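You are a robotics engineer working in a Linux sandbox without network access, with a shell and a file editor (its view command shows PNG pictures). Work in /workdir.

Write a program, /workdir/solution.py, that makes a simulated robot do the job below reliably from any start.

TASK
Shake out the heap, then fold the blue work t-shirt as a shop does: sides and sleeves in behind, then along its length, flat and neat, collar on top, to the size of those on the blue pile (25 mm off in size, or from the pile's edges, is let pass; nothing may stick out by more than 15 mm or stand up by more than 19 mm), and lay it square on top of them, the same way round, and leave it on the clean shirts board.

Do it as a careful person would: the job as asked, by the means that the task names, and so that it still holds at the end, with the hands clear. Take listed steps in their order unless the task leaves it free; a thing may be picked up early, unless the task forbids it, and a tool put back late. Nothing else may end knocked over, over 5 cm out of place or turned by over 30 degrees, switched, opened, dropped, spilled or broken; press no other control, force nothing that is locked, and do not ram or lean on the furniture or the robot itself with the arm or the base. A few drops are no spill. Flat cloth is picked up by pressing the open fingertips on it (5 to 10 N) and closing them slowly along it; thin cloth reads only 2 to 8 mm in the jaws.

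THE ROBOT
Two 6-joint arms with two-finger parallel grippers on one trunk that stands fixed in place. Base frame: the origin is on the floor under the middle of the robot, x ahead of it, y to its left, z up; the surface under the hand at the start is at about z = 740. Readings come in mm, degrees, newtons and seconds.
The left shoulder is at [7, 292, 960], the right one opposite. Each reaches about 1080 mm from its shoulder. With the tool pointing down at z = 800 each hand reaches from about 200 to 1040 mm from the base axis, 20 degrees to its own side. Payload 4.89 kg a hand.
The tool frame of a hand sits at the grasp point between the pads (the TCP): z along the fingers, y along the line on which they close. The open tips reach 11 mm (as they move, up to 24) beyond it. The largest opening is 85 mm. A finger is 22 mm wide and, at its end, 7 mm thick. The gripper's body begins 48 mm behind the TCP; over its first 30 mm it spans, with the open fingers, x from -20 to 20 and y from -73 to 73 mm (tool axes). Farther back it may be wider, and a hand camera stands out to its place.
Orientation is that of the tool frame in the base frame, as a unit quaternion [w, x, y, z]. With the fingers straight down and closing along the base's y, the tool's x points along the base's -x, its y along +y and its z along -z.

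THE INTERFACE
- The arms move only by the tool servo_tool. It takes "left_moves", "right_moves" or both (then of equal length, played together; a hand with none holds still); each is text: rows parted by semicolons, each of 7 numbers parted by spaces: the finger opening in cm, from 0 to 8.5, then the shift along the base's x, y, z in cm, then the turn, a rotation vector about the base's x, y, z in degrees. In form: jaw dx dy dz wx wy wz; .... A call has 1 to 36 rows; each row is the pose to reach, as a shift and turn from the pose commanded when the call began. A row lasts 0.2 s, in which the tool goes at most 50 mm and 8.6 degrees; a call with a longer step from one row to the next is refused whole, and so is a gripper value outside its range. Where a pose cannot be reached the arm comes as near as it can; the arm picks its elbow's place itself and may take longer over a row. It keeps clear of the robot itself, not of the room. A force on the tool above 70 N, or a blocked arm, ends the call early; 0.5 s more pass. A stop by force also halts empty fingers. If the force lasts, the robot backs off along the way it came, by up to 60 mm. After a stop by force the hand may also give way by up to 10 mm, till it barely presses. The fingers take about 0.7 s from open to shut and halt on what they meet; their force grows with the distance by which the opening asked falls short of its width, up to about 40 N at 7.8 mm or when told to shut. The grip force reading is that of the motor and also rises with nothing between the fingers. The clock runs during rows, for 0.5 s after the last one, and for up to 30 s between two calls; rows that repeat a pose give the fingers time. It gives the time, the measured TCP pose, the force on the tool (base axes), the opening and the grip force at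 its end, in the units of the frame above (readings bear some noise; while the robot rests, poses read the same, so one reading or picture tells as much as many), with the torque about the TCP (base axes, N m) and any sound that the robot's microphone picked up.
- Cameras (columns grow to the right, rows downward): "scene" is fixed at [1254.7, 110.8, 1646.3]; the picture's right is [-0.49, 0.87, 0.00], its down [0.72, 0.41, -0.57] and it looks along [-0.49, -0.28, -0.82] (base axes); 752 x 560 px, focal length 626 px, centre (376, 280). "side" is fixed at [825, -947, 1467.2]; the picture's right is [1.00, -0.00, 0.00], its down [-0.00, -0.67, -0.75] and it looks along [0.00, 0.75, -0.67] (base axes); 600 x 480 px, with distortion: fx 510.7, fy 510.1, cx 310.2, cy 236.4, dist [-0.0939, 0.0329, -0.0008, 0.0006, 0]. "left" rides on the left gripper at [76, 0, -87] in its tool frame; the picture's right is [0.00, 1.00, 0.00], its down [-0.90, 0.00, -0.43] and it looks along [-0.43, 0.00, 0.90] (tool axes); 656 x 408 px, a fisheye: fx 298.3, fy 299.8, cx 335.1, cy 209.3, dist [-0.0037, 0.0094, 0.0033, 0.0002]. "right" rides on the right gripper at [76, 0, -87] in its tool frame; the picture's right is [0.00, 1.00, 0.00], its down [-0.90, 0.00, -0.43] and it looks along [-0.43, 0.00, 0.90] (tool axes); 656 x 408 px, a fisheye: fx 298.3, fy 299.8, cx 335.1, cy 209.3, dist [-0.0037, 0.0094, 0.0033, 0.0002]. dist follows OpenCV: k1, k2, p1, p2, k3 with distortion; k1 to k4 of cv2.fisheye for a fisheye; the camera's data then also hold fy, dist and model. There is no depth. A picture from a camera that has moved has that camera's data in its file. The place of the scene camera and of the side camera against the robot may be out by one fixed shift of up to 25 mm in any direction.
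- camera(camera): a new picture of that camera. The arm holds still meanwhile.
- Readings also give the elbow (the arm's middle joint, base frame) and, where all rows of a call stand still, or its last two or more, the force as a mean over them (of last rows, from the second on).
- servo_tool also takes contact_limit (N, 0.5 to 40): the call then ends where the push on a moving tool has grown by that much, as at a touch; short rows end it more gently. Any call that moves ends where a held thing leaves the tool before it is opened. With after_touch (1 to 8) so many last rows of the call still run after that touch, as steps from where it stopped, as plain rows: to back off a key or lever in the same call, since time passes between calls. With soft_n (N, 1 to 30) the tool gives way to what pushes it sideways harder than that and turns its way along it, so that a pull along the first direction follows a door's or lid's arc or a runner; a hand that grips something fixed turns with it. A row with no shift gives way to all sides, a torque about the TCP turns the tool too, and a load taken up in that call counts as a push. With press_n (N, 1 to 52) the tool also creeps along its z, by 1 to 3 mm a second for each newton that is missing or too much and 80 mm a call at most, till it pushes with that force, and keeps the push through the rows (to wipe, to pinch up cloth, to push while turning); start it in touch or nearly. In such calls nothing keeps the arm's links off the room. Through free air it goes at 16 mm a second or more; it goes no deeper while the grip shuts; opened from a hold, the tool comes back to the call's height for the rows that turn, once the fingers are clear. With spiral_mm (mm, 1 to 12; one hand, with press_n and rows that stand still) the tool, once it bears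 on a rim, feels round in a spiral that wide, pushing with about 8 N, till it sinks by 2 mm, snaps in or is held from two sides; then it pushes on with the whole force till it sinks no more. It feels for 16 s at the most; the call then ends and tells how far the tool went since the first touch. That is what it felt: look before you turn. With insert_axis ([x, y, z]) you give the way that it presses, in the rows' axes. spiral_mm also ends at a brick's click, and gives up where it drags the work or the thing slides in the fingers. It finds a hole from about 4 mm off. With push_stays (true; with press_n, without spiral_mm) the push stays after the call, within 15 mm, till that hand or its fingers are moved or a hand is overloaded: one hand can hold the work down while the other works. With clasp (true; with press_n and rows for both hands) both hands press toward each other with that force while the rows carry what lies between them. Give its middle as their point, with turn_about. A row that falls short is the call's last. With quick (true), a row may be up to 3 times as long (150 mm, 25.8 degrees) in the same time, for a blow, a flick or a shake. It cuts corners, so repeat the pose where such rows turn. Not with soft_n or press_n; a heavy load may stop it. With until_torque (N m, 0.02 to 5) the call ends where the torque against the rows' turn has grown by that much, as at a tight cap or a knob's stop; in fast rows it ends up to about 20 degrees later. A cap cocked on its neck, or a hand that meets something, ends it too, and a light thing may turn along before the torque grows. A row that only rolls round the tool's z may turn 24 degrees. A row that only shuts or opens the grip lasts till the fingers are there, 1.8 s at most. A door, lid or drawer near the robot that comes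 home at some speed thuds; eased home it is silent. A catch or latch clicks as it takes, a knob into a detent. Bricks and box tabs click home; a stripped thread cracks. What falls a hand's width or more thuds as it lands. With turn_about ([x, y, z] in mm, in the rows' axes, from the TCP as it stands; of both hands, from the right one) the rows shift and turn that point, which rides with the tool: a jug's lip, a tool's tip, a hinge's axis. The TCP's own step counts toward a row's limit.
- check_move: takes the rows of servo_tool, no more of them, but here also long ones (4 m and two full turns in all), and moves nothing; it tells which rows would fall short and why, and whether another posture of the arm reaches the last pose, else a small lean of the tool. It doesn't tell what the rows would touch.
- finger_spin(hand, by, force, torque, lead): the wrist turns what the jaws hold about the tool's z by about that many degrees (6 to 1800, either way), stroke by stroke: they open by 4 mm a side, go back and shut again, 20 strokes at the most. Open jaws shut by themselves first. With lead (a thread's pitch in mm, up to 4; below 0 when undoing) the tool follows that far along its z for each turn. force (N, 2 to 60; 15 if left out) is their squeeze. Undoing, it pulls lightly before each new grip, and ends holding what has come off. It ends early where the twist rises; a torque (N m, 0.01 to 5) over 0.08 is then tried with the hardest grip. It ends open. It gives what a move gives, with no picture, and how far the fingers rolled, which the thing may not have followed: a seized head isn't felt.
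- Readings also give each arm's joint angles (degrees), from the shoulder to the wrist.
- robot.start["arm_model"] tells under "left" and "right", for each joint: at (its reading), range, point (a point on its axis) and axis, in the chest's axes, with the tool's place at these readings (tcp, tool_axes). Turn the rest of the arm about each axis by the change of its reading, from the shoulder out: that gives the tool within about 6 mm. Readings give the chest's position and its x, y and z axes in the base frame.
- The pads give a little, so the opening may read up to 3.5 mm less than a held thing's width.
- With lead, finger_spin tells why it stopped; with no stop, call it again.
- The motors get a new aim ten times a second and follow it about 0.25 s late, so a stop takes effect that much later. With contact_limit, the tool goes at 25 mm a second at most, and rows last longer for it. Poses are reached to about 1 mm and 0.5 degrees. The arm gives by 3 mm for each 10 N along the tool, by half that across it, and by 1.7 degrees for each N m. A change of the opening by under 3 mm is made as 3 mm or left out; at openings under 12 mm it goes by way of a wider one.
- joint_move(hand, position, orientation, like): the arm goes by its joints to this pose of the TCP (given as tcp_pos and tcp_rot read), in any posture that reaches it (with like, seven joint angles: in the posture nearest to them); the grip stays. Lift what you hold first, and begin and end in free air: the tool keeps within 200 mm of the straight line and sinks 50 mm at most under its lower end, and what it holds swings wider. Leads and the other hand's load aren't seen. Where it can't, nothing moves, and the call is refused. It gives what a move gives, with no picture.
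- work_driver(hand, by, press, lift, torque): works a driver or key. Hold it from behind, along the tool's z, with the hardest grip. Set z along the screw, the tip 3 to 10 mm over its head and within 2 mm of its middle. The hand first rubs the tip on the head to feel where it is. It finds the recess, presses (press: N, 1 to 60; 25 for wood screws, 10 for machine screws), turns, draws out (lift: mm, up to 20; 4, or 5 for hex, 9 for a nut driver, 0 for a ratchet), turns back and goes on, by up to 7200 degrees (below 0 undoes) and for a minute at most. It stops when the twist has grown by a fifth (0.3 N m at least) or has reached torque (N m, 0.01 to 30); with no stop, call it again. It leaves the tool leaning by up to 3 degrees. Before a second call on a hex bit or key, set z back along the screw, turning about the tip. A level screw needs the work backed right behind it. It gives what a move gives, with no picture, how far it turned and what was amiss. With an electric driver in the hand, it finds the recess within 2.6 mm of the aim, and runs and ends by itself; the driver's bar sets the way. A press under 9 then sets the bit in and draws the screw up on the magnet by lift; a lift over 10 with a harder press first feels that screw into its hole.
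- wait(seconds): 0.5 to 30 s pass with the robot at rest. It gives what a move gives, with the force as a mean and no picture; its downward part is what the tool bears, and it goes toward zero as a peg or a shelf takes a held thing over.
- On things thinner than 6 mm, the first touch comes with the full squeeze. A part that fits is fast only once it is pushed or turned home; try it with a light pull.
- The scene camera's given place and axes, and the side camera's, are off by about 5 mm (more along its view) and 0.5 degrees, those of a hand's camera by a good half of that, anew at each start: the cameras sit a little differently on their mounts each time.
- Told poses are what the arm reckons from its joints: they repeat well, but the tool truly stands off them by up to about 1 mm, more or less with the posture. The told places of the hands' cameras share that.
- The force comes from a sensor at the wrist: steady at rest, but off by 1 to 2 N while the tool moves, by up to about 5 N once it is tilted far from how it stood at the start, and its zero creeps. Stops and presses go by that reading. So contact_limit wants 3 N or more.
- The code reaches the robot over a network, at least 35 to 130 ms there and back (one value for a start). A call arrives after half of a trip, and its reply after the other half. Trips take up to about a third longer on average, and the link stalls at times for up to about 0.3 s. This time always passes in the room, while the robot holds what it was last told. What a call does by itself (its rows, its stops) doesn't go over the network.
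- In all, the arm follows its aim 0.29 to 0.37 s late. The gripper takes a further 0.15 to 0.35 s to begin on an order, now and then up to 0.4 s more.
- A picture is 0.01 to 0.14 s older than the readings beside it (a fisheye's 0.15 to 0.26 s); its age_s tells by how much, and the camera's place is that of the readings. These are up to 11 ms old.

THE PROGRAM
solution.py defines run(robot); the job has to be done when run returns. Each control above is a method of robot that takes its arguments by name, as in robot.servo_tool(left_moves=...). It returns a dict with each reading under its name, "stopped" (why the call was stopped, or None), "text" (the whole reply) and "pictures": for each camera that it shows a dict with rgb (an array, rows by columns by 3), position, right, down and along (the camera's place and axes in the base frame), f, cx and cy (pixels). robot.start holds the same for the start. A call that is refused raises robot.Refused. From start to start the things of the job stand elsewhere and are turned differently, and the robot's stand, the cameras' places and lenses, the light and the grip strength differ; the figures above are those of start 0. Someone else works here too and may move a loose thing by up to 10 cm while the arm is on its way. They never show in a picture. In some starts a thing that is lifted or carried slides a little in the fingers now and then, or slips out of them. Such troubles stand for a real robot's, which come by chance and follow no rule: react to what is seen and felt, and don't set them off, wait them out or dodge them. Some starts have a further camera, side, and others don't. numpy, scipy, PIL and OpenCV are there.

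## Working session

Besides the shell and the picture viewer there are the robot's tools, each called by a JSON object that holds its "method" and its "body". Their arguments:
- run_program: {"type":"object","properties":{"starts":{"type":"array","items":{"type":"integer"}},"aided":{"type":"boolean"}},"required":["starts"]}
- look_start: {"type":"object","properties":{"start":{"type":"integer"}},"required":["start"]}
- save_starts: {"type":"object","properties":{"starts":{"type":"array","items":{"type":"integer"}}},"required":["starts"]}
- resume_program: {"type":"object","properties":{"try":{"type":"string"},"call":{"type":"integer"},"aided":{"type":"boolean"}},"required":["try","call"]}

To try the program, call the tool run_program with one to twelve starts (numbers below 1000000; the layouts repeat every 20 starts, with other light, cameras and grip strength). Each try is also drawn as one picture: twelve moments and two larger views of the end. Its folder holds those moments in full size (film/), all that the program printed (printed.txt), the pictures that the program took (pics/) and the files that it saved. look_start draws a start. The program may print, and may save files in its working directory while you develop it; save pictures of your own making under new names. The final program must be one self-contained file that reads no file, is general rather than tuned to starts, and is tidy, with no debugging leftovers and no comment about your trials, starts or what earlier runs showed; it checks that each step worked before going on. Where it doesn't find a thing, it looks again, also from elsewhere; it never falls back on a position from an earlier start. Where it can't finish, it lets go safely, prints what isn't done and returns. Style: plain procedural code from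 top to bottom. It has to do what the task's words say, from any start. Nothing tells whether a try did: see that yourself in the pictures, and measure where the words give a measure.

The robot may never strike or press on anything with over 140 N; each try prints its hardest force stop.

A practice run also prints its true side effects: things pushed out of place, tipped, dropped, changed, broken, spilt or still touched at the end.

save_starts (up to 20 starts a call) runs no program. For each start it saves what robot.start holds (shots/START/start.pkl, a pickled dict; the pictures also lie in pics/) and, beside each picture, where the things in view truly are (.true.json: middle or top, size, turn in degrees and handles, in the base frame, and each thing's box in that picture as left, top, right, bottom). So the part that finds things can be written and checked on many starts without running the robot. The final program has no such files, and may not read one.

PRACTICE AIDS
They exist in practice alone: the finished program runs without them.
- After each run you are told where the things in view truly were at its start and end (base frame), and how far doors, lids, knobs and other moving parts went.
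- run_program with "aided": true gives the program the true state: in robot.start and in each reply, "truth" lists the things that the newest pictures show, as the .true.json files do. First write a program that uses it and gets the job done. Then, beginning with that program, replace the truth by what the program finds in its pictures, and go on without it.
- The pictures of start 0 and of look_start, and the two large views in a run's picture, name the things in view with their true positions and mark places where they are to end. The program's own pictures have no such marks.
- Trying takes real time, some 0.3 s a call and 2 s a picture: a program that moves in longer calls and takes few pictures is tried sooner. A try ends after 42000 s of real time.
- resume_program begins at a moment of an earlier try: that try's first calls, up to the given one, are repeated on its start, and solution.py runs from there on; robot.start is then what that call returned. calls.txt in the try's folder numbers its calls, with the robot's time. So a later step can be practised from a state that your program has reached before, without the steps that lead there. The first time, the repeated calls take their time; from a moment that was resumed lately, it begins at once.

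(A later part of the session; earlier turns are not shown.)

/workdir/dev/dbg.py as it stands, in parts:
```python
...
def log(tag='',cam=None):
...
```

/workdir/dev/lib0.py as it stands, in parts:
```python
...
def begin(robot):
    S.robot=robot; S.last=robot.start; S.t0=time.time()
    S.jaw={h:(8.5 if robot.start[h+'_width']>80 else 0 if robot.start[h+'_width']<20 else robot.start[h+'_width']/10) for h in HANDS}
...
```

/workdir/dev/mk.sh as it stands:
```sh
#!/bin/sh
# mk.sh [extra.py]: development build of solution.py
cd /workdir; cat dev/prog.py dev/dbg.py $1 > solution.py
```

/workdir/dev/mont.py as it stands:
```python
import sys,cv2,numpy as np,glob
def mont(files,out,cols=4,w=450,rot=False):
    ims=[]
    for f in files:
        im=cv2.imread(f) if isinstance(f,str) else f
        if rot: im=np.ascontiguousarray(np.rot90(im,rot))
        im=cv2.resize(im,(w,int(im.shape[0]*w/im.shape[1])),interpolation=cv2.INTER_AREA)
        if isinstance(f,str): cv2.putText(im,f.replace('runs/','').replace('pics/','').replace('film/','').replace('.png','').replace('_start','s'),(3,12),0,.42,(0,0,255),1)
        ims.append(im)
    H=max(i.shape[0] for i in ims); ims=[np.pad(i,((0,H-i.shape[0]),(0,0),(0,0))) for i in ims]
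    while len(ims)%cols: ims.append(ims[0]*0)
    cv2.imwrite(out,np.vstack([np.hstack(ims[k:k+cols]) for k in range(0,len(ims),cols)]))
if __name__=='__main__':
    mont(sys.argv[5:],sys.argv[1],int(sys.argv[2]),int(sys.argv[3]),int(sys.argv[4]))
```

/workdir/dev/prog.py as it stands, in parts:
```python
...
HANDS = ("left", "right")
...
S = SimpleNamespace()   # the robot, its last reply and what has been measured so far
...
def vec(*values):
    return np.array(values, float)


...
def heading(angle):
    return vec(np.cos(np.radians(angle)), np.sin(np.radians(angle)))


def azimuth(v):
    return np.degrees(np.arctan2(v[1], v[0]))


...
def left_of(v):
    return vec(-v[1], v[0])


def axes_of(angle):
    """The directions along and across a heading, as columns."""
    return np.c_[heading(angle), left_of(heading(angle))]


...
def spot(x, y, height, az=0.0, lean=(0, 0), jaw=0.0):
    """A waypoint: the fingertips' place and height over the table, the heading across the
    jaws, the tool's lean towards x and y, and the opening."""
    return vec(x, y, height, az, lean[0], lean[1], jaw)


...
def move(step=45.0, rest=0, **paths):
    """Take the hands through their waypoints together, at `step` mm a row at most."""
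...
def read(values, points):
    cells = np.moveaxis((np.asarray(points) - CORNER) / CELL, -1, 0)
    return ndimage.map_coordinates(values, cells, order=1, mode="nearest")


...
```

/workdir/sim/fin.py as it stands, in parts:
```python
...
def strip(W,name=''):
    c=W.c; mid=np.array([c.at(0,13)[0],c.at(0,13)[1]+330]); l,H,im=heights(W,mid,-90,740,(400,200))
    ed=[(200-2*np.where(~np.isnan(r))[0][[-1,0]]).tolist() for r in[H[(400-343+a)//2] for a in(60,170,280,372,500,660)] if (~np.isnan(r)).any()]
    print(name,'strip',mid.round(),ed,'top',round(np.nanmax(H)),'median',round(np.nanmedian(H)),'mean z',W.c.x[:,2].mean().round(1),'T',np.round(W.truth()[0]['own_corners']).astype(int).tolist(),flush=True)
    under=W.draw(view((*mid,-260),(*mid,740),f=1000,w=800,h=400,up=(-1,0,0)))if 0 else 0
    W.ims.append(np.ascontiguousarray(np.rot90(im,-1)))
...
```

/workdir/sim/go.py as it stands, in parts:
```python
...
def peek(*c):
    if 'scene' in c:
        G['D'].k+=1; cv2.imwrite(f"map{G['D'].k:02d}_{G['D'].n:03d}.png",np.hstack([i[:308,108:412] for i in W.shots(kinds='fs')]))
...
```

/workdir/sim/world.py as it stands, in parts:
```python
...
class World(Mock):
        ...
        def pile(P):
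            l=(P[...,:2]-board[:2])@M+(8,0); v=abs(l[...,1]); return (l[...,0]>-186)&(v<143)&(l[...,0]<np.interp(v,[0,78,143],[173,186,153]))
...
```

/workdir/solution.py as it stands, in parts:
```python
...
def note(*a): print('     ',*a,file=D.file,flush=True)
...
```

```bash
cd /workdir; cat > dev/drag.py <<'E'
import re,glob,json,sys,numpy as np
def ax(a): a=np.radians(a); return np.array([[np.cos(a),-np.sin(a)],[np.sin(a),np.cos(a)]])
for d in sorted(sum((glob.glob(f'/workdir/runs/{r}_*') for r in sys.argv[1:]),[])):
    txt=open(d+'/log.txt').read()
    if 'fold_onto_pile>let_go' not in txt: continue
    head,tail=txt.split('fold_onto_pile>pinch>move',1); tail=tail.split('stack heights')[0]
    g=lambda t,z:[p for q in re.findall(r' P (\S+)',t) for p in json.loads(q) if p[2]==z][-1]
    a=g(head,778); b=g(head+tail,778); bo=g(head,744); lo=g(head,758); A=ax(a[3]+90)
    O=np.array(json.loads(re.findall(r' T (\S+)',head)[-1])); own=(O[:,:2]-a[:2])@A
    mv=re.findall(r'fold_onto_pile>move +l:(\S+) F(\S+) w(\S+) g(\S+) r:(\S+) F(\S+) w(\S+) g(\d+)',tail)
    print(d[-12:],'drag',((np.array(b[:2])-a[:2])@A).round(),b[3]-a[3],'| pile',a[:2],a[3]+90,'board',((np.array(bo[:2])-a[:2])@A).round(),'low',((np.array(lo[:2])-a[:2])@A).round(),'hem',own[:2].round().astype(int).tolist(),'neck',own[4].round(),re.findall(r'length (\d+) axis (\S+)',head)[-1],re.findall(r'top (\S+) clear',head)[0],len(mv))
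E
python3 dev/drag.py 015 016 017; python3 - <<'E'
import re,glob,numpy as np
R=[]
for d in sorted(glob.glob('runs/01[567]_*')):
    pt=0;pw=None
    for l in open(d+'/log.txt'):
        m=re.match(r' *(\d+) \[ *(\d+)s t=([\d.]+)\] (\S+)',l)
        if m:
            t=float(m.group(3)); w=re.findall(r' w([\d.]+) g(\d+)',l)
            if m.group(4).endswith('>pinch'):
                R.append((round(t-pt,1),[(float(a),int(b)) for (a,b),(c,_) in zip(w,pw) if 8<float(c)<20]))
            pt=t;pw=w
R.sort(); print(R[:40]); print(R[100:125]); print(np.percentile([r[0] for r in R],[10,20,30,40,50]))
E
```

```text
015_start263 drag [0. 0.] 0 | pile [696, -176] 82 board [ 9. -5.] low [ 17. -11.] hem [[213, 25], [225, -26]] neck [881.   8.] ('685', '-97.6') 54.0 3
015_start264 drag [0. 0.] 0 | pile [698, -169] 81 board [ 9. -4.] low [17. -9.] hem [[207, 61], [225, -43]] neck [875.  17.] ('690', '-98.5') 48.0 1
015_start268 drag [0. 0.] 0 | pile [706, -169] 82 board [ 9. -4.] low [ 17. -10.] hem [[218, 44], [220, -20]] neck [873.   9.] ('681', '-97.4') 42.0 3
015_start269 drag [0. 0.] 0 | pile [697, -163] 80 board [ 9. -5.] low [17. -7.] hem [[214, 41], [225, -51]] neck [871.  39.] ('680', '-99.4') 50.0 1
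015_start271 drag [0. 0.] 0 | pile [702, -164] 81 board [ 9. -5.] low [ 17. -10.] hem [[209, 53], [222, -47]] neck [869.  16.] ('678', '-98.3') 46.0 3
015_start272 drag [0. 0.] 0 | pile [710, -166] 82 board [ 9. -4.] low [ 17. -10.] hem [[210, 34], [220, -19]] neck [879.   6.] ('686', '-97.8') 56.0 1
015_start273 drag [0. 0.] 0 | pile [710, -171] 82 board [ 9. -4.] low [ 17. -10.] hem [[208, 32], [221, -13]] neck [877.  11.] ('686', '-97.2') 54.0 1
015_start274 drag [0. 0.] 0 | pile [711, -166] 82 board [ 9. -4.] low [ 17. -11.] hem [[206, 52], [221, -27]] neck [877.  15.] ('686', '-97.3') 46.0 3
015_start276 drag [-1. -0.] 0 | pile [700, -166] 82 board [ 8. -4.] low [ 16. -10.] hem [[207, 28], [218, -16]] neck [871.   4.] ('676', '-97.8') 50.0 3
015_start277 drag [0. 0.] 0 | pile [707, -168] 83 board [ 9. -4.] low [ 16. -11.] hem [[207, 30], [218, -25]] neck [875.  -9.] ('684', '-96.9') 48.0 1
016_start280 drag [-1. -0.] 0 | pile [713, -177] 84 board [ 7. -4.] low [ 16. -12.] hem [[219, 44], [217, -14]] neck [880. -25.] ('686', '-96.5') 50.0 1
016_start281 drag [-2.  1.] 0 | pile [708, -165] 83 board [ 9. -4.] low [ 16. -10.] hem [[214, 31], [213, -27]] neck [875.  -6.] ('677', '-96.8') 46.0 1
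016_start282 drag [0. 0.] 0 | pile [702, -164] 81 board [ 9. -4.] low [16. -8.] hem [[208, 63], [238, -58]] neck [876.  21.] ('691', '-98.6') 55.0 1
016_start283 drag [-1. -0.] 0 | pile [707, -183] 83 board [ 8. -4.] low [ 16. -11.] hem [[215, 28], [220, -14]] neck [879.  -6.] ('685', '-97.1') 56.0 1
016_start284 drag [0. 0.] 0 | pile [698, -170] 82 board [ 8. -4.] low [ 16. -10.] hem [[211, 38], [221, -21]] neck [877.   3.] ('687', '-97.9') 48.0 1
016_start285 drag [0. 0.] 0 | pile [700, -165] 81 board [ 9. -5.] low [17. -9.] hem [[209, 75], [231, -53]] neck [875.  19.] ('682', '-98.5') 44.0 1
016_start287 drag [0. 0.] 0 | pile [714, -165] 81 board [ 8. -4.] low [16. -9.] hem [[207, 76], [225, -45]] neck [869.  20.] ('688', '-98.0') 54.0 1
016_start288 drag [0. 0.] 0 | pile [705, -167] 82 board [ 9. -4.] low [ 17. -10.] hem [[215, 50], [223, -36]] neck [877.  -4.] ('680', '-97.5') 50.0 1
016_start290 drag [-1. -0.] 0 | pile [707, -168] 83 board [ 8. -5.] low [ 16. -11.] hem [[209, 34], [217, -10]] neck [873. -10.] ('678', '-97.2') 52.0 1
016_start291 drag [-2.  1.] -1 | pile [701, -169] 82 board [ 8. -4.] low [ 16. -10.] hem [[209, 67], [228, -34]] neck [877.   6.] ('686', '-98.1') 46.0 1
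016_start295 drag [0. 0.] 0 | pile [699, -169] 81 board [ 8. -4.] low [17. -9.] hem [[213, 63], [229, -25]] neck [881.  24.] ('692', '-98.3') 56.0 1
016_start299 drag [0. 0.] 0 | pile [705, -171] 82 board [ 8. -4.] low [ 17. -11.] hem [[215, 29], [222, -10]] neck [881.  15.] ('686', '-97.4') 58.0 1
017_start402 drag [0. 0.] 0 | pile [705, -168] 82 board [ 9. -4.] low [ 17. -10.] hem [[231, 123], [224, -42]] neck [873.  14.] ('681', '-97.4') 50.0 1
017_start403 drag [ 0. -1.] 0 | pile [689, -166] 81 board [ 8. -5.] low [16. -9.] hem [[212, 62], [227, -55]] neck [877.  18.] ('688', '-98.7') 46.0 1
017_start406 drag [0. 0.] 0 | pile [709, -175] 82 board [ 8. -4.] low [ 17. -10.] hem [[207, 58], [220, -42]] neck [875.   9.] ('688', '-97.6') 52.0 1
017_start409 drag [0. 0.] 0 | pile [718, -169] 83 board [ 9. -4.] low [ 16. -10.] hem [[208, 51], [216, -38]] neck [874.  -5.] ('685', '-96.9') 48.0 1
017_start410 drag [ 0. -1.] 0 | pile [708, -174] 83 board [ 9. -4.] low [ 17. -12.] hem [[213, 35], [223, -32]] neck [880.  -4.] ('687', '-96.5') 56.0 1
017_start413 drag [-20.   2.] -2 | pile [698, -162] 81 board [ 9. -4.] low [16. -8.] hem [[212, 64], [231, -56]] neck [876.  26.] ('686', '-98.6') 50.0 1
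017_start414 drag [0. 0.] 0 | pile [706, -174] 83 board [ 9. -4.] low [ 17. -11.] hem [[210, 34], [220, -35]] neck [877.  -0.] ('684', '-96.7') 50.0 1
017_start416 drag [-16.   3.] -4 | pile [704, -158] 81 board [ 9. -5.] low [16. -9.] hem [[208, 68], [221, -61]] neck [871.  15.] ('675', '-98.3') 52.0 1
017_start417 drag [0. 0.] 0 | pile [705, -176] 83 board [ 9. -4.] low [ 18. -12.] hem [[212, 52], [218, -19]] neck [877.  -8.] ('685', '-96.2') 54.0 1
017_start418 drag [0. 0.] 0 | pile [705, -172] 82 board [ 8. -4.] low [ 17. -10.] hem [[207, 50], [224, -27]] neck [874.  10.] ('689', '-97.8') 54.0 1
017_start419 drag [ 0. -1.] 0 | pile [696, -165] 81 board [ 8. -5.] low [ 16. -10.] hem [[212, 54], [230, -33]] neck [882.  24.] ('687', '-98.1') 50.0 1
[(2.7, [(2.4, 35)]), (2.8, [(3.6, 24)]), (2.8, [(3.6, 24), (3.6, 24)]), (2.8, [(6.8, 15)]), (2.9, [(2.4, 35), (3.5, 34)]), (2.9, [(3.1, 34)]), (2.9, [(3.3, 30), (3.5, 30)]), (2.9, [(3.6, 31)]), (2.9, [(3.6, 31)]), (3.0, [(3.1, 33)]), (3.0, [(3.1, 33)]), (3.0, [(3.2, 29), (3.2, 29)]), (3.0, [(3.6, 33)]), (3.0, [(3.6, 34)]), (3.0, [(3.6, 43)]), (3.1, [(2.1, 36), (3.6, 37)]), (3.1, [(2.3, 22), (3.1, 22)]), (3.1, [(3.1, 34)]), (3.1, [(3.1, 44)]), (3.1, [(3.2, 25)]), (3.1, [(3.6, 20)]), (3.1, [(3.8, 29)]), (3.1, [(4.3, 22)]), (3.2, [(0.0, 26)]), (3.2, [(3.1, 31)]), (3.2, [(3.4, 24), (3.4, 23)]), (3.2, [(3.6, 29)]), (3.2, [(4.1, 25)]), (3.3, [(2.5, 31), (3.6, 30)]), (3.3, [(3.6, 37)]), (3.3, [(3.9, 23)]), (3.3, [(4.0, 20), (3.6, 20)]), (3.4, [(2.2, 27), (2.9, 27)]), (3.4, [(3.6, 27)]), (3.4, [(3.6, 33), (3.6, 33)]), (3.4, [(3.6, 35), (3.6, 35)]), (3.4, [(3.8, 29)]), (3.5, [(3.5, 22), (3.5, 22)]), (3.5, [(3.7, 22), (3.7, 23)]), (3.7, [(3.6, 35)])]
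[(6.9, [(5.2, 5)]), (7.0, [(1.9, 35), (4.8, 5)]), (7.0, [(2.1, 7)]), (7.0, [(2.3, 5), (2.7, 5)]), (7.0, [(2.3, 8), (2.3, 23)]), (7.0, [(2.5, 13), (4.0, 8)]), (7.0, [(2.7, 5), (3.0, 6)]), (7.0, [(2.8, 9), (2.8, 15)]), (7.0, [(2.9, 4), (3.2, 32)]), (7.0, [(2.9, 6), (2.9, 30)]), (7.0, [(3.0, 2)]), (7.0, [(3.1, 3), (2.7, 20)]), (7.0, [(3.1, 7), (3.6, 12)]), (7.0, [(3.2, 6), (3.5, 7)]), (7.0, [(3.2, 8)]), (7.0, [(3.3, 5), (2.9, 4)]), (7.0, [(3.4, 8)]), (7.0, [(3.5, 25), (2.7, 12)]), (7.0, [(3.5, 25), (4.1, 5)]), (7.0, [(3.6, 8)]), (7.0, [(3.6, 10)]), (7.0, [(3.6, 16)]), (7.0, [(3.6, 16), (3.6, 44)]), (7.0, [(3.6, 29), (4.3, 5)]), (7.0, [(3.6, 32), (4.4, 8)])]
[3.1  3.58 6.9  6.9  6.9 ]
```

```bash
cd /workdir; python3 dev/drag.py 013 014 2>&1 | cut -c1-150; cat dev/x11.py | head -30; grep -n "def fold_onto_pile" -A32 dev/prog_015.py | cut -c1-170; grep -n "def fold_onto_pile" -A22 dev/prog_014.py | grep -n "gone\|way" | cut -c1-170; ls runs/017_start416 runs/017_start416/pics | head -120 | tr '\n' ' '
```

```text
Traceback (most recent call last):
  File "/workdir/dev/drag.py", line 8, in <module>
    a=g(head,778); b=g(head+tail,778); bo=g(head,744); lo=g(head,758); A=ax(a[3]+90)
  File "/workdir/dev/drag.py", line 7, in <lambda>
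    g=lambda t,z:[p for q in re.findall(r' P (\S+)',t) for p in json.loads(q) if p[2]==z][-1]
                 ~~~~~~~~~~~~~~~~~~~~~~~~~~~~~~~~~~~~~~~~~~~~~~~~~~~~~~~~~~~~~~~~~~~~~~~~^^^^
IndexError: list index out of range
def variant(k):
    A=((24,0),(0,0),(10,30)); B=((10,30),(24,0),(10,30)); C=((0,0),(0,0),(50,0)); L=(18,45,19,20); M=(18,45,8,20)
    return dict(real=2.45*3600,reject=60,flat=12,**{
     263:dict(H=200,stops=1,pats=A), 264:dict(H=165,end=L,pats=B), 268:dict(H=130,stops=1,end=M,pats=C), 269:dict(H=200,end=L,pats=B),
     271:dict(H=165,stops=1,pats=C), 272:dict(H=130,pats=A), 274:dict(H=200,stops=1,end=M,pats=C), 278:dict(H=165,end=M,pats=A),
     266:dict(H=165,stops=1,end=L,pats=A), 277:dict(H=200,pats=B), 276:dict(H=130,stops=1,end=L,pats=B), 273:dict(H=165,pats=B)}[k])
1058:def fold_onto_pile(strip):
1059-    """Pinch the shirt's edges at the fold and draw it along, so that the hem end rolls under the
1060-    chest. Over the pile it is carried high and laid down, or it would drag the top shirt along."""
1061-    az = azimuth(-strip.axis) - 90
1062-    pinch(left=(strip.grips["left"], az, PINCH, -8), right=(strip.grips["right"], az + 19, PINCH, 20))
1063-    end = S.pile.middle + axes_of(S.pile.yaw) @ (VAR.get("short", 11) - S.size[0] / 2, VAR.get("shift", 0))
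1064-    way = np.linalg.norm(end - strip.centre)
1065-    H, (tx, ly, tw, hz) = VAR.get("H", 200), VAR.get("end", (0, 14, 19, 26))
1066-    paths = {hand: [] for hand in HANDS}
1067-    for gone, height, toe, dodge, late in ((10, 40, 1, 3, 0), (90, 115, 1, 22, 0), (250, 120, 0.8, 16, 0),
1068-                                           (way - H, S.top + H, 0.3, 15, 0), (way - 0.47 * H, S.top + 0.5 * H, 0, 14, 0.5),
1069-                                           (way - 45, S.top + 50, 0, 14, 0.8), (way, S.top + 26, 0, 14, 1)):
1070-        share = gone / way
1071-        angle = share * (S.pile.yaw - 90 - az + VAR.get("steer", -1))
1072-        for hand, twist, lean, dz in (("left", 0, -8 * toe * heading(az), 0),
1073-                                      ("right", 19 + late * (tw - 19), (10 * toe + late * tx) * heading(az)
1074-                                       - (dodge + late * (ly - 14)) * strip.axis, late * (hz - 26))):
1075-            arm = axes_of(angle) @ (strip.grips[hand] - strip.centre)
1076-            place = strip.centre + share * (end - strip.centre) + arm
1077-            paths[hand].append(spot(*place, height + dz, az + twist + angle, lean))
1078-    if VAR.get("stops"):  # DBG
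1079-        for n in (4, 1):  # DBG
1080-            move(35, **{hand: path[:n] for hand, path in paths.items()}); peek("scene", "side")  # DBG
1081-            paths = {hand: path[n:] for hand, path in paths.items()}  # DBG
1082-    move(35, **paths)
1083-    check_hold(*HANDS)
1084-    peek("scene", "side")  # DBG
1085-    let_go(*HANDS, opening=30)
1086-    move(60, left=[changed(here("left"), 90 * Z), over_table(400)], right=[changed(here("right"), 90 * Z)])
1087-
1088-
1089-def pat(place, height):
1090-    """Press the shirt down at this place, gently."""
7:989-    way = np.linalg.norm(end - strip.centre)
10:992-    for gone, height, toe, dodge in ((10, 40, 1, 3), (90, high, 1, 22), (300, high, 0.7, 15),
12:994-                                     (way - 50, S.top + 50, 0, 14), (way, S.top + 26, 0, 14)):
13:995-        share = gone / way
runs/017_start416: calls.txt film film.png high03_012.png high14_088.png high19_150.png log.txt map01_002.png map02_004.png map04_012.png map05_015.png map10_045.png map11_056.png map12_067.png map13_080.png map15_090.png map16_097.png map17_104.png map18_109.png map20_153.png map21_160.png map22_167.png pics printed.txt solution.py tip06_022.png tip07_024.png tip08_033.png tip09_035.png  runs/017_start416/pics: 000_left.json 000_left.png 000_right.json 000_right.png 000_scene.json 000_scene.png 000_side.json 000_side.png 002_right.json 002_right.png 004_right.json 004_right.png 007_right.json 007_right.png 009_right.json 009_right.png 011_right.json 011_right.png 013_right.json 013_right.png 016_left.json 016_left.png 017_right.json 017_right.png 026_left.json 026_left.png 028_left.json 028_left.png 031_left.json 031_left.png 041_right.json 041_right.png 043_right.json 043_right.png 045_right.json 045_right.png 051_scene.json 051_scene.png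 056_left.json 056_left.png 065_scene.json 065_scene.png 070_left.json 070_left.png 071_right.json 071_right.png 079_scene.json 079_scene.png 084_left.json 084_left.png 085_right.json 085_right.png 092_right.json 092_right.png 094_scene.json 094_scene.png 095_side.json 095_side.png 100_left.json 100_left.png 101_right.json 101_right.png 103_left.json 103_left.png 105_left.json 105_left.png 107_left.json 107_left.png 110_left.json 110_left.png 112_right.json 112_right.png 121_right.json 121_right.png 129_right.json 129_right.png 135_right.json 135_right.png 142_scene.json 142_scene.png 143_side.json 143_side.png 146_scene.json 146_scene.png 151_scene.json 151_scene.png 156_scene.json 156_scene.png 
```

```bash
cd /workdir; python3 - <<'E'
import cv2,numpy as np,glob,re
T=[]
for s in (416,413,414):
    d=f'runs/017_start{s}'; sc=sorted(glob.glob(d+'/pics/*_scene.png')); 
    calls=[l.split() for l in open(d+'/calls.txt')]
    t=float(re.findall(r't=([\d.]+)\] stack_shirt>fold_onto_pile>move',open(d+'/log.txt').read())[0])
    n=[int(c[0]) for c in calls if abs(float(c[1])-t)<.06][0]; print(s,t,n)
    f=[x for x in sc if int(x.split('/')[-1][:3])>n][0]; im=cv2.imread(f); T.append(cv2.resize(im[60:340,120:460],None,fx=1.8,fy=1.8,interpolation=cv2.INTER_CUBIC))
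    g=f.replace(f.split('/')[-1],f'{int(f.split("/")[-1][:3])+1:03d}_side.png'); im=cv2.imread(g)
    T.append(cv2.resize(im[150:430,60:400],None,fx=1.8,fy=1.8,interpolation=cv2.INTER_CUBIC) if im is not None else T[-1]*0)
cv2.imwrite('v/a.png',np.vstack([np.hstack(T[0::2]),np.hstack(T[1::2])]))
E
ls runs/017_start416/film; grep -E "^(13[6-9]|14[0-5]) " runs/017_start416/calls.txt; grep -h "^ *[0-9]* .*own\|  pile [0-9]" runs/014_*/log.txt | tail -3 | cut -c1-200
```

```text
416 244.3 113
413 256.6 120
414 264.3 120
00_0s.png
01_28s.png
02_50s.png
03_73s.png
04_96s.png
05_127s.png
06_152s.png
07_186s.png
08_231s.png
09_260s.png
10_292s.png
11_340s.png
136 284.1 s servo_tool
137 285.1 s servo_tool
138 285.2 s camera
139 287.2 s servo_tool
140 290.6 s servo_tool
141 291.6 s servo_tool
142 291.7 s camera
143 293.8 s servo_tool
144 293.8 s camera
145 295.3 s servo_tool
      pile 35 [ 703.4 -163.3] 83.0 369 289 [ 685.48926 -228.25853]
      pile 65 [ 700.8 -162.7] 81.7 393 298 [ 701.6918  -214.52309]
      pile 35 [ 889.2 -366.8] -8.4 422 314 [ 824.70654 -366.21283]
```

View /workdir/v/a.png

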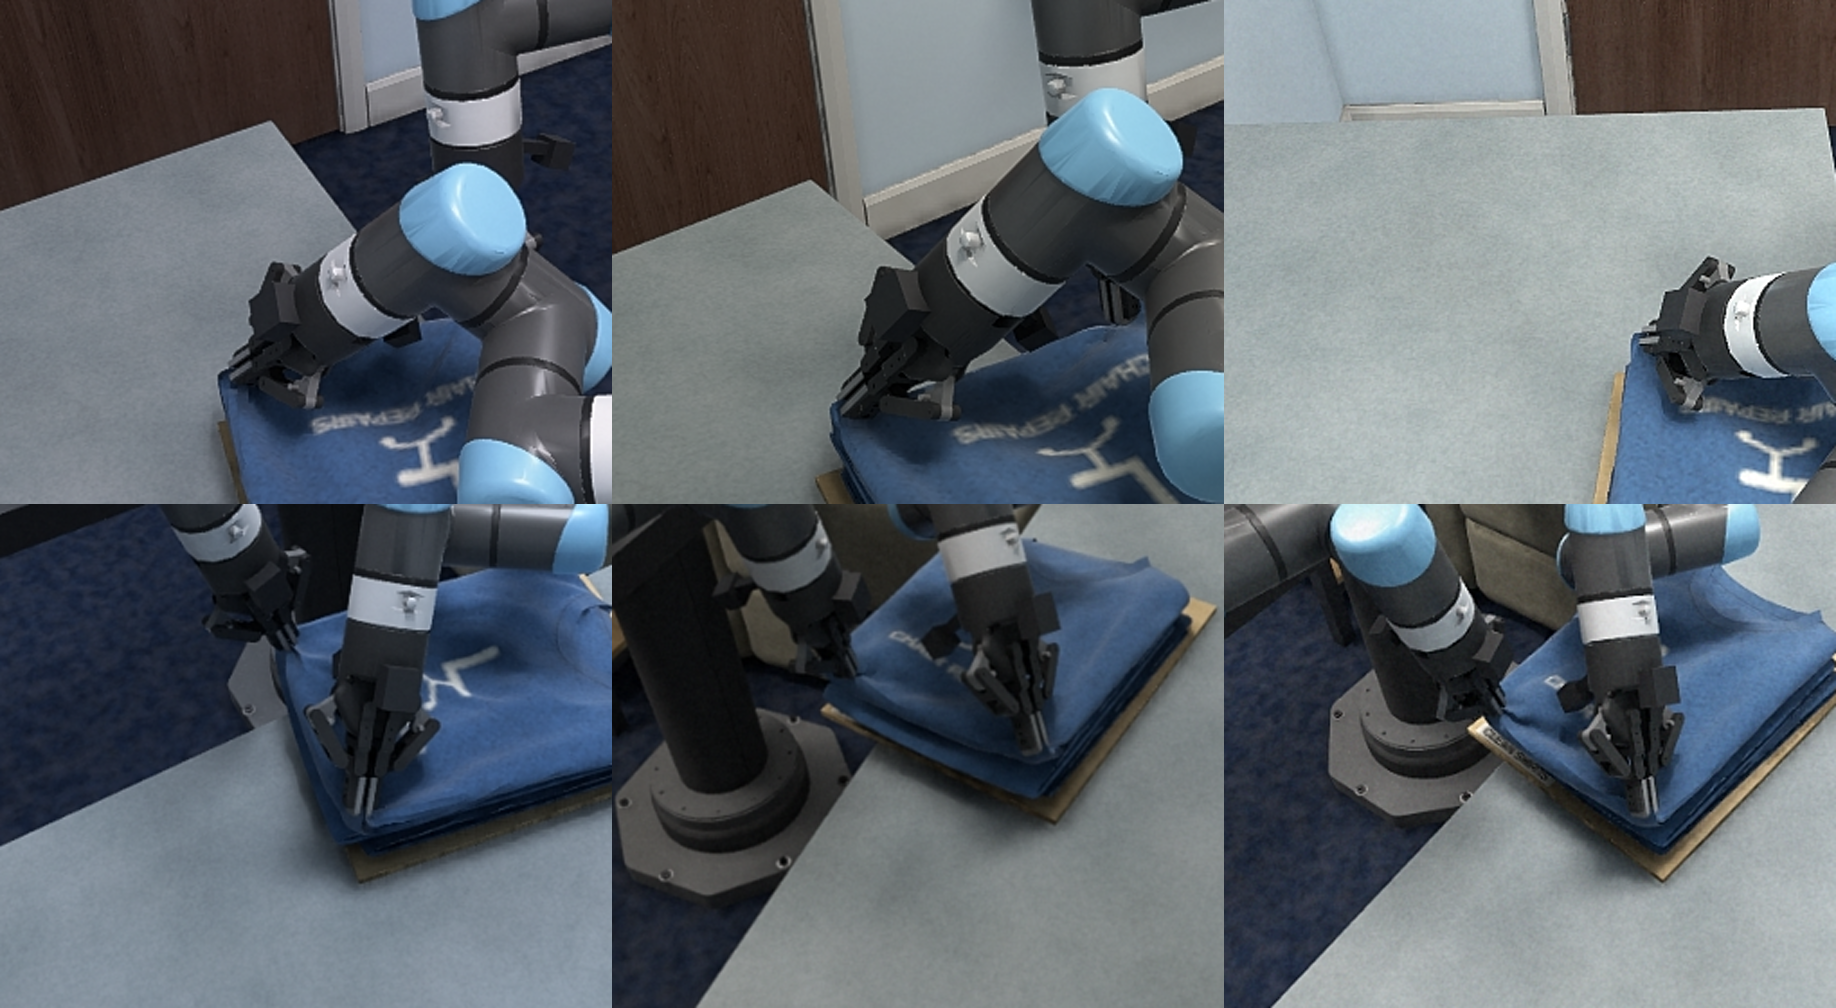

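```bash
cd /workdir; grep -E "mount|edge |  pile [0-9]|strip near" runs/017_start416/log.txt | cut -c1-520 | head -9; grep -E "^(10[89]|11[0-4]) " runs/017_start416/calls.txt
cat > dev/r1.py <<'E'
def restore(robot):
    S.robot,S.last=robot,robot.start; S.jaw=dict.fromkeys(HANDS,0.0); S.mount={'left':np.zeros(6),'right':vec(*MOUNT)}
    S.edge,S.looks,S.setbacks=595.0,3,0; S.rim,S.top=37.0,52.0; S.size=vec(373,284); S.chest=290.0; S.outline=S.rim,np.zeros(3)
    S.pile=SimpleNamespace(middle=vec(706.9,-157.9),yaw=81.0,length=373,width=289); S.clear=-100; S.hem_y=-90
    begin(robot)
    axis=heading(-98.3); side=left_of(axis); grips={'left':vec(892.6,330.2),'right':vec(665.3,363.4)}
    return SimpleNamespace(grips=grips,axis=axis,centre=(grips['left']+grips['right'])/2+CENTRE*side)
def plan(strip,marks):
    az = azimuth(-strip.axis) - 90
    end = S.pile.middle + axes_of(S.pile.yaw) @ (12 - S.size[0] / 2, -2)
    way = np.linalg.norm(end - strip.centre)
    paths = {hand: [] for hand in HANDS}
    for gone, height, toe, dodge in marks(way):
        share = gone / way
        angle = share * (S.pile.yaw - 91 - az)
        for hand, twist, lean in (("left", 0, -8 * toe * heading(az)),
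                                  ("right", 19, 10 * toe * heading(az) - dodge * strip.axis)):
            arm = axes_of(angle) @ (strip.grips[hand] - strip.centre)
            place = strip.centre + share * (end - strip.centre) + arm
            paths[hand].append(spot(*place, height, az + twist + angle, lean))
    return paths
BASEMARKS=lambda way:((10, 40, 1, 3), (90, 115, 1, 22), (250, 120, 0.8, 16),(way - 180, S.top + 180, 0.3, 15), (way - 85, S.top + 90, 0, 14),(way - 45, S.top + 50, 0, 14), (way, S.top + 26, 0, 14))
def go(paths,cuts,cams=('scene','side','right')):
    a=0
    for b in cuts:
        move(35,rest=1,**{h:p[a:b] for h,p in paths.items()}); peek(*cams); a=b
E
```

```text
      pile 35 [ 862.4 -332.7] -9.6 374 286 [ 791.2437 -317.1231]
      mount [ 1.1  0.4  0.5  0.9 -2.1  0.7] 0.16 17
      pile 37 [ 859.8 -332.3] -9.5 373 284 [ 788.7668  -317.09732]
      edge 595.0 top 52.0 clear -138.1996361666965
      strip near [-144, -146, -145, -145, -146, -144, -144, -142, -140, -140, -138, -138, -138, -138, -136, -138, -137, -139, -140, -138, -138, -136, -136, -136, -135, -135, -136, -135, -135, -136, -134, -134, -132, -130, -128, -128, -128, -127, -124, -122] far [147, 147, 146, 145, 143, 145, 143, 144, 144, 143, 144, 143, 146, 145, 142, 142, 143, 146, 145, 143, 143, 142, 140, 139, 139, 138, 136, 135, 133, 132, 132, 131, 131, 131, 130, 129, 129, 130, 132, 136] length 675 axis -98.3
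      pile 37 [ 860.2 -333.1] -9.6 373 284 [ 786.8125  -318.59375]
      pile 37 [ 807.5 -233.4] 59.4 373 288 [ 765.1261  -295.21143]
      pile 37 [ 703.1 -182.4] 81.0 373 289 [ 687.3283  -253.64807]
      pile 37 [ 706.9 -157.9] 81.0 373 289 [ 691.585   -231.69728]
108 224.2 s servo_tool
109 224.3 s camera
110 227.6 s servo_tool
111 231.3 s servo_tool
112 238.2 s servo_tool
113 244.3 s servo_tool
114 244.3 s camera
```

```bash
cd /workdir; cat >> dev/r1.py <<'E'
MOUNT=(1.1,0.4,0.5,0.9,-2.1,0.7); CENTRE=-3.5
E
cat > dev/e1.py <<'E'
def work(robot):
    strip=restore(robot); paths=plan(strip,BASEMARKS); note([np.round(p[-1]) for p in paths.values()])
    go(paths,(6,7))
E
sh dev/mk.sh "dev/r1.py dev/e1.py"; python3 - <<'E'
import os,pickle,numpy as np
os.makedirs('/tmp/w/q_start416',exist_ok=True); os.chdir('/tmp/w/q_start416')
G={}; exec(open('/workdir/solution.py').read(),G)
class R: start={}
st=G['restore'](R); P=G['plan'](st,G['BASEMARKS'])
for h in P: print(h,[np.round(p[:6]).tolist() for p in P[h]])
E
```

```text
left [[891.0, 320.0, 40.0, -8.0, -8.0, 1.0], [880.0, 241.0, 115.0, -9.0, -8.0, 1.0], [858.0, 81.0, 120.0, -9.0, -6.0, 1.0], [823.0, -172.0, 232.0, -10.0, -2.0, 0.0], [810.0, -267.0, 142.0, -10.0, 0.0, -0.0], [804.0, -306.0, 102.0, -10.0, 0.0, -0.0], [798.0, -351.0, 78.0, -10.0, 0.0, -0.0]]
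right [[664.0, 354.0, 40.0, 11.0, 10.0, 2.0], [653.0, 275.0, 115.0, 10.0, 13.0, 20.0], [631.0, 117.0, 120.0, 10.0, 10.0, 15.0], [596.0, -134.0, 232.0, 9.0, 5.0, 14.0], [584.0, -227.0, 142.0, 9.0, 2.0, 14.0], [578.0, -267.0, 102.0, 9.0, 2.0, 14.0], [572.0, -311.0, 78.0, 9.0, 2.0, 14.0]]
```

{"method": "resume_program", "body": {"try": "017_start416", "call": 112, "aided": true}}

```text
start 416: the program ran to its end; ended at 246 s after 6 calls; force stops 0; side effects: shirts board was pushed out of place; work tee is still touched; picture: runs/018_start416/film.png
truly, at the start (base frame, mm): clean shirts board top [865.0, -338.0, 781.0], turned -101.0 degrees; blue work t-shirt middle [823.0, 37.0, 784.0], its own corners (two of the hem, then the upper outer ends) [[917.0, 45.0, 743.0], [813.0, 19.0, 742.0], [904.0, 162.0, 752.0], [892.0, -22.0, 741.0]], the middle of its top edge [714.0, 69.0, 744.0], 12% lying open; folded work t-shirt middle [858.0, -332.0, 778.0], turned -100.0 degrees; folded work t-shirt middle [872.0, -343.0, 758.0], turned -102.0 degrees
truly, at the end (base frame, mm): clean shirts board top [710.0, -150.0, 781.0], turned -11.0 degrees; blue work t-shirt middle [707.0, -180.0, 800.0], its own corners (two of the hem, then the upper outer ends) [[670.0, -56.0, 794.0], [793.0, -89.0, 798.0], [668.0, -107.0, 797.0], [779.0, -106.0, 805.0]], the middle of its top edge [752.0, 15.0, 790.0], 31% lying open; folded work t-shirt middle [704.0, -160.0, 778.0], turned -10.0 degrees; folded work t-shirt middle [715.0, -144.0, 758.0], turned -12.0 degrees; clean shirts board middle [710.0, -150.0, 744.0], turned -11.0 degrees
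```

```bash
cd /workdir; cut -c1-260 runs/018_start416/log.txt; ls runs/018_start416/pics runs/018_start416/film; cat runs/018_start416/calls.txt | tail -8; python3 dev/mont.py v/a.png 2 900 0 $(ls runs/018_start416/pics/*_right.png | tail -2) $(ls runs/018_start416/pics/*_side.png | tail -2)
```

```text
      018_start416 {} 13:35:41
      [array([ 798., -351.,   78.,  -10.,    0.,   -0.,    0.]), array([ 572., -311.,   78.,    9.,    2.,   14.,    0.])]
  1 [  145s t=244.2] go>move  l:[804,-306,101,-10,23,-23] F[1.1,0.5,-0.2] w3.2 g36 r:[579,-267,101,9,2,14] F[-0.2,0.8,-0.4] w2.9 g16
  2 photo scene
         T [[670,-16,793],[793,-46,798],[669,-67,797],[779,-63,805],[749,38,755]] 0.28 855.0 [709, -139, 802] [[603, 58, 768], [548, -271, 830], [820, -311, 835], [855, 32, 779]]
         P [[710,-150,781,-11],[704,-160,778,-10],[715,-144,758,-12],[710,-150,744,-11]]
  3 photo right
         T [[670,-16,793],[793,-46,798],[669,-67,797],[779,-63,806],[749,39,755]] 0.29 855.0 [709, -139, 802] [[603, 58, 768], [548, -271, 830], [820, -311, 835], [855, 32, 779]]
  4 [  202s t=246.1] go>move  l:[798,-351,78,-10,29,-30] F[1.1,1.5,0.6] w3.2 g36 r:[572,-311,79,9,2,14] F[0.0,0.9,0.7] w2.9 g16
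  5 photo scene
         T [[670,-56,794],[793,-89,798],[668,-107,797],[779,-106,805],[752,15,790]] 0.31 833.0 [707, -180, 800] [[606, 27, 803], [542, -313, 808], [815, -357, 814], [856, -9, 802]]
  6 photo right
         T [[670,-56,794],[793,-89,798],[668,-107,797],[779,-106,805],[752,15,790]] 0.31 833.0 [707, -180, 800] [[606, 27, 803], [542, -313, 808], [815, -357, 815], [856, -9, 802]]
      end 13:39:09 cpu 0.2
runs/018_start416/film:
00_0s.png
01_21s.png
02_40s.png
03_50s.png
04_73s.png
05_96s.png
06_121s.png
07_152s.png
08_186s.png
09_207s.png
10_244s.png
11_246s.png

runs/018_start416/pics:
143_scene.json
143_scene.png
144_right.json
144_right.png
146_scene.json
146_scene.png
147_right.json
147_right.png
111 231.3 s servo_tool
112 238.2 s servo_tool
113 244.2 s servo_tool
114 244.3 s camera
115 244.3 s camera
116 246.1 s servo_tool
117 246.2 s camera
118 246.2 s camerals: cannot access 'runs/018_start416/pics/*_side.png': No such file or directory
```

View /workdir/v/a.png

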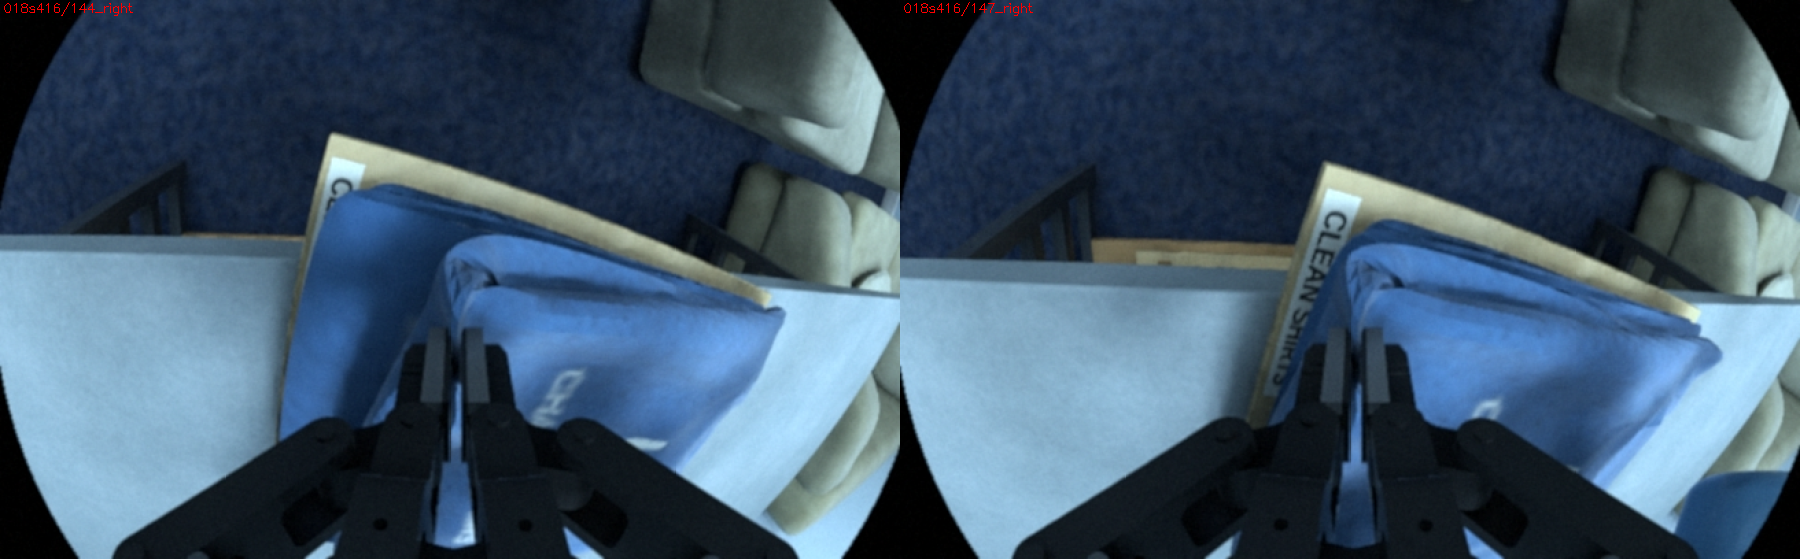

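```bash
cd /workdir; ls; ls dev runs | head -100; wc -l dev/prog.py
```

```text
__pycache__
dev
pics
runs
shots
sim
solution.py
start0
v
dev:
c1.py
c2.py
dbg.py
drag.py
e1.py
e2.py
e3.py
e4.py
fin2.py
final.py
geo.py
kin.py
lg.sh
lib0.py
lib1.py
mk.sh
mock.py
mont.py
pics.py
prog.py
prog_011.py
prog_013.py
prog_014.py
prog_015.py
prog_016.py
r1.py
rm.py
seq.py
stereo.py
story.py
tops.py
x10.py
x11.py
x12.py
x13.py
x7.py
x8.py
x9.py

runs:
002_start0
003_start1
003_start2
003_start3
003_start4
004_start2
004_start5
005_start8
006_start0
006_start1
006_start10
006_start11
006_start2
006_start3
006_start4
006_start5
006_start6
006_start7
006_start8
006_start9
007_start100
007_start103
007_start104
007_start109
007_start112
007_start113
007_start114
007_start115
007_start116
007_start117
007_start118
007_start119
008_start100
008_start109
008_start112
008_start114
009_start100
009_start109
009_start112
009_start114
009_start120
009_start129
009_start132
009_start134
010_start109
010_start113
010_start132
011_start100
011_start103
011_start104
011_start109
011_start112
011_start113
011_start114
011_start115
011_start116
011_start117
011_start118
011_start119
1232 dev/prog.py
```

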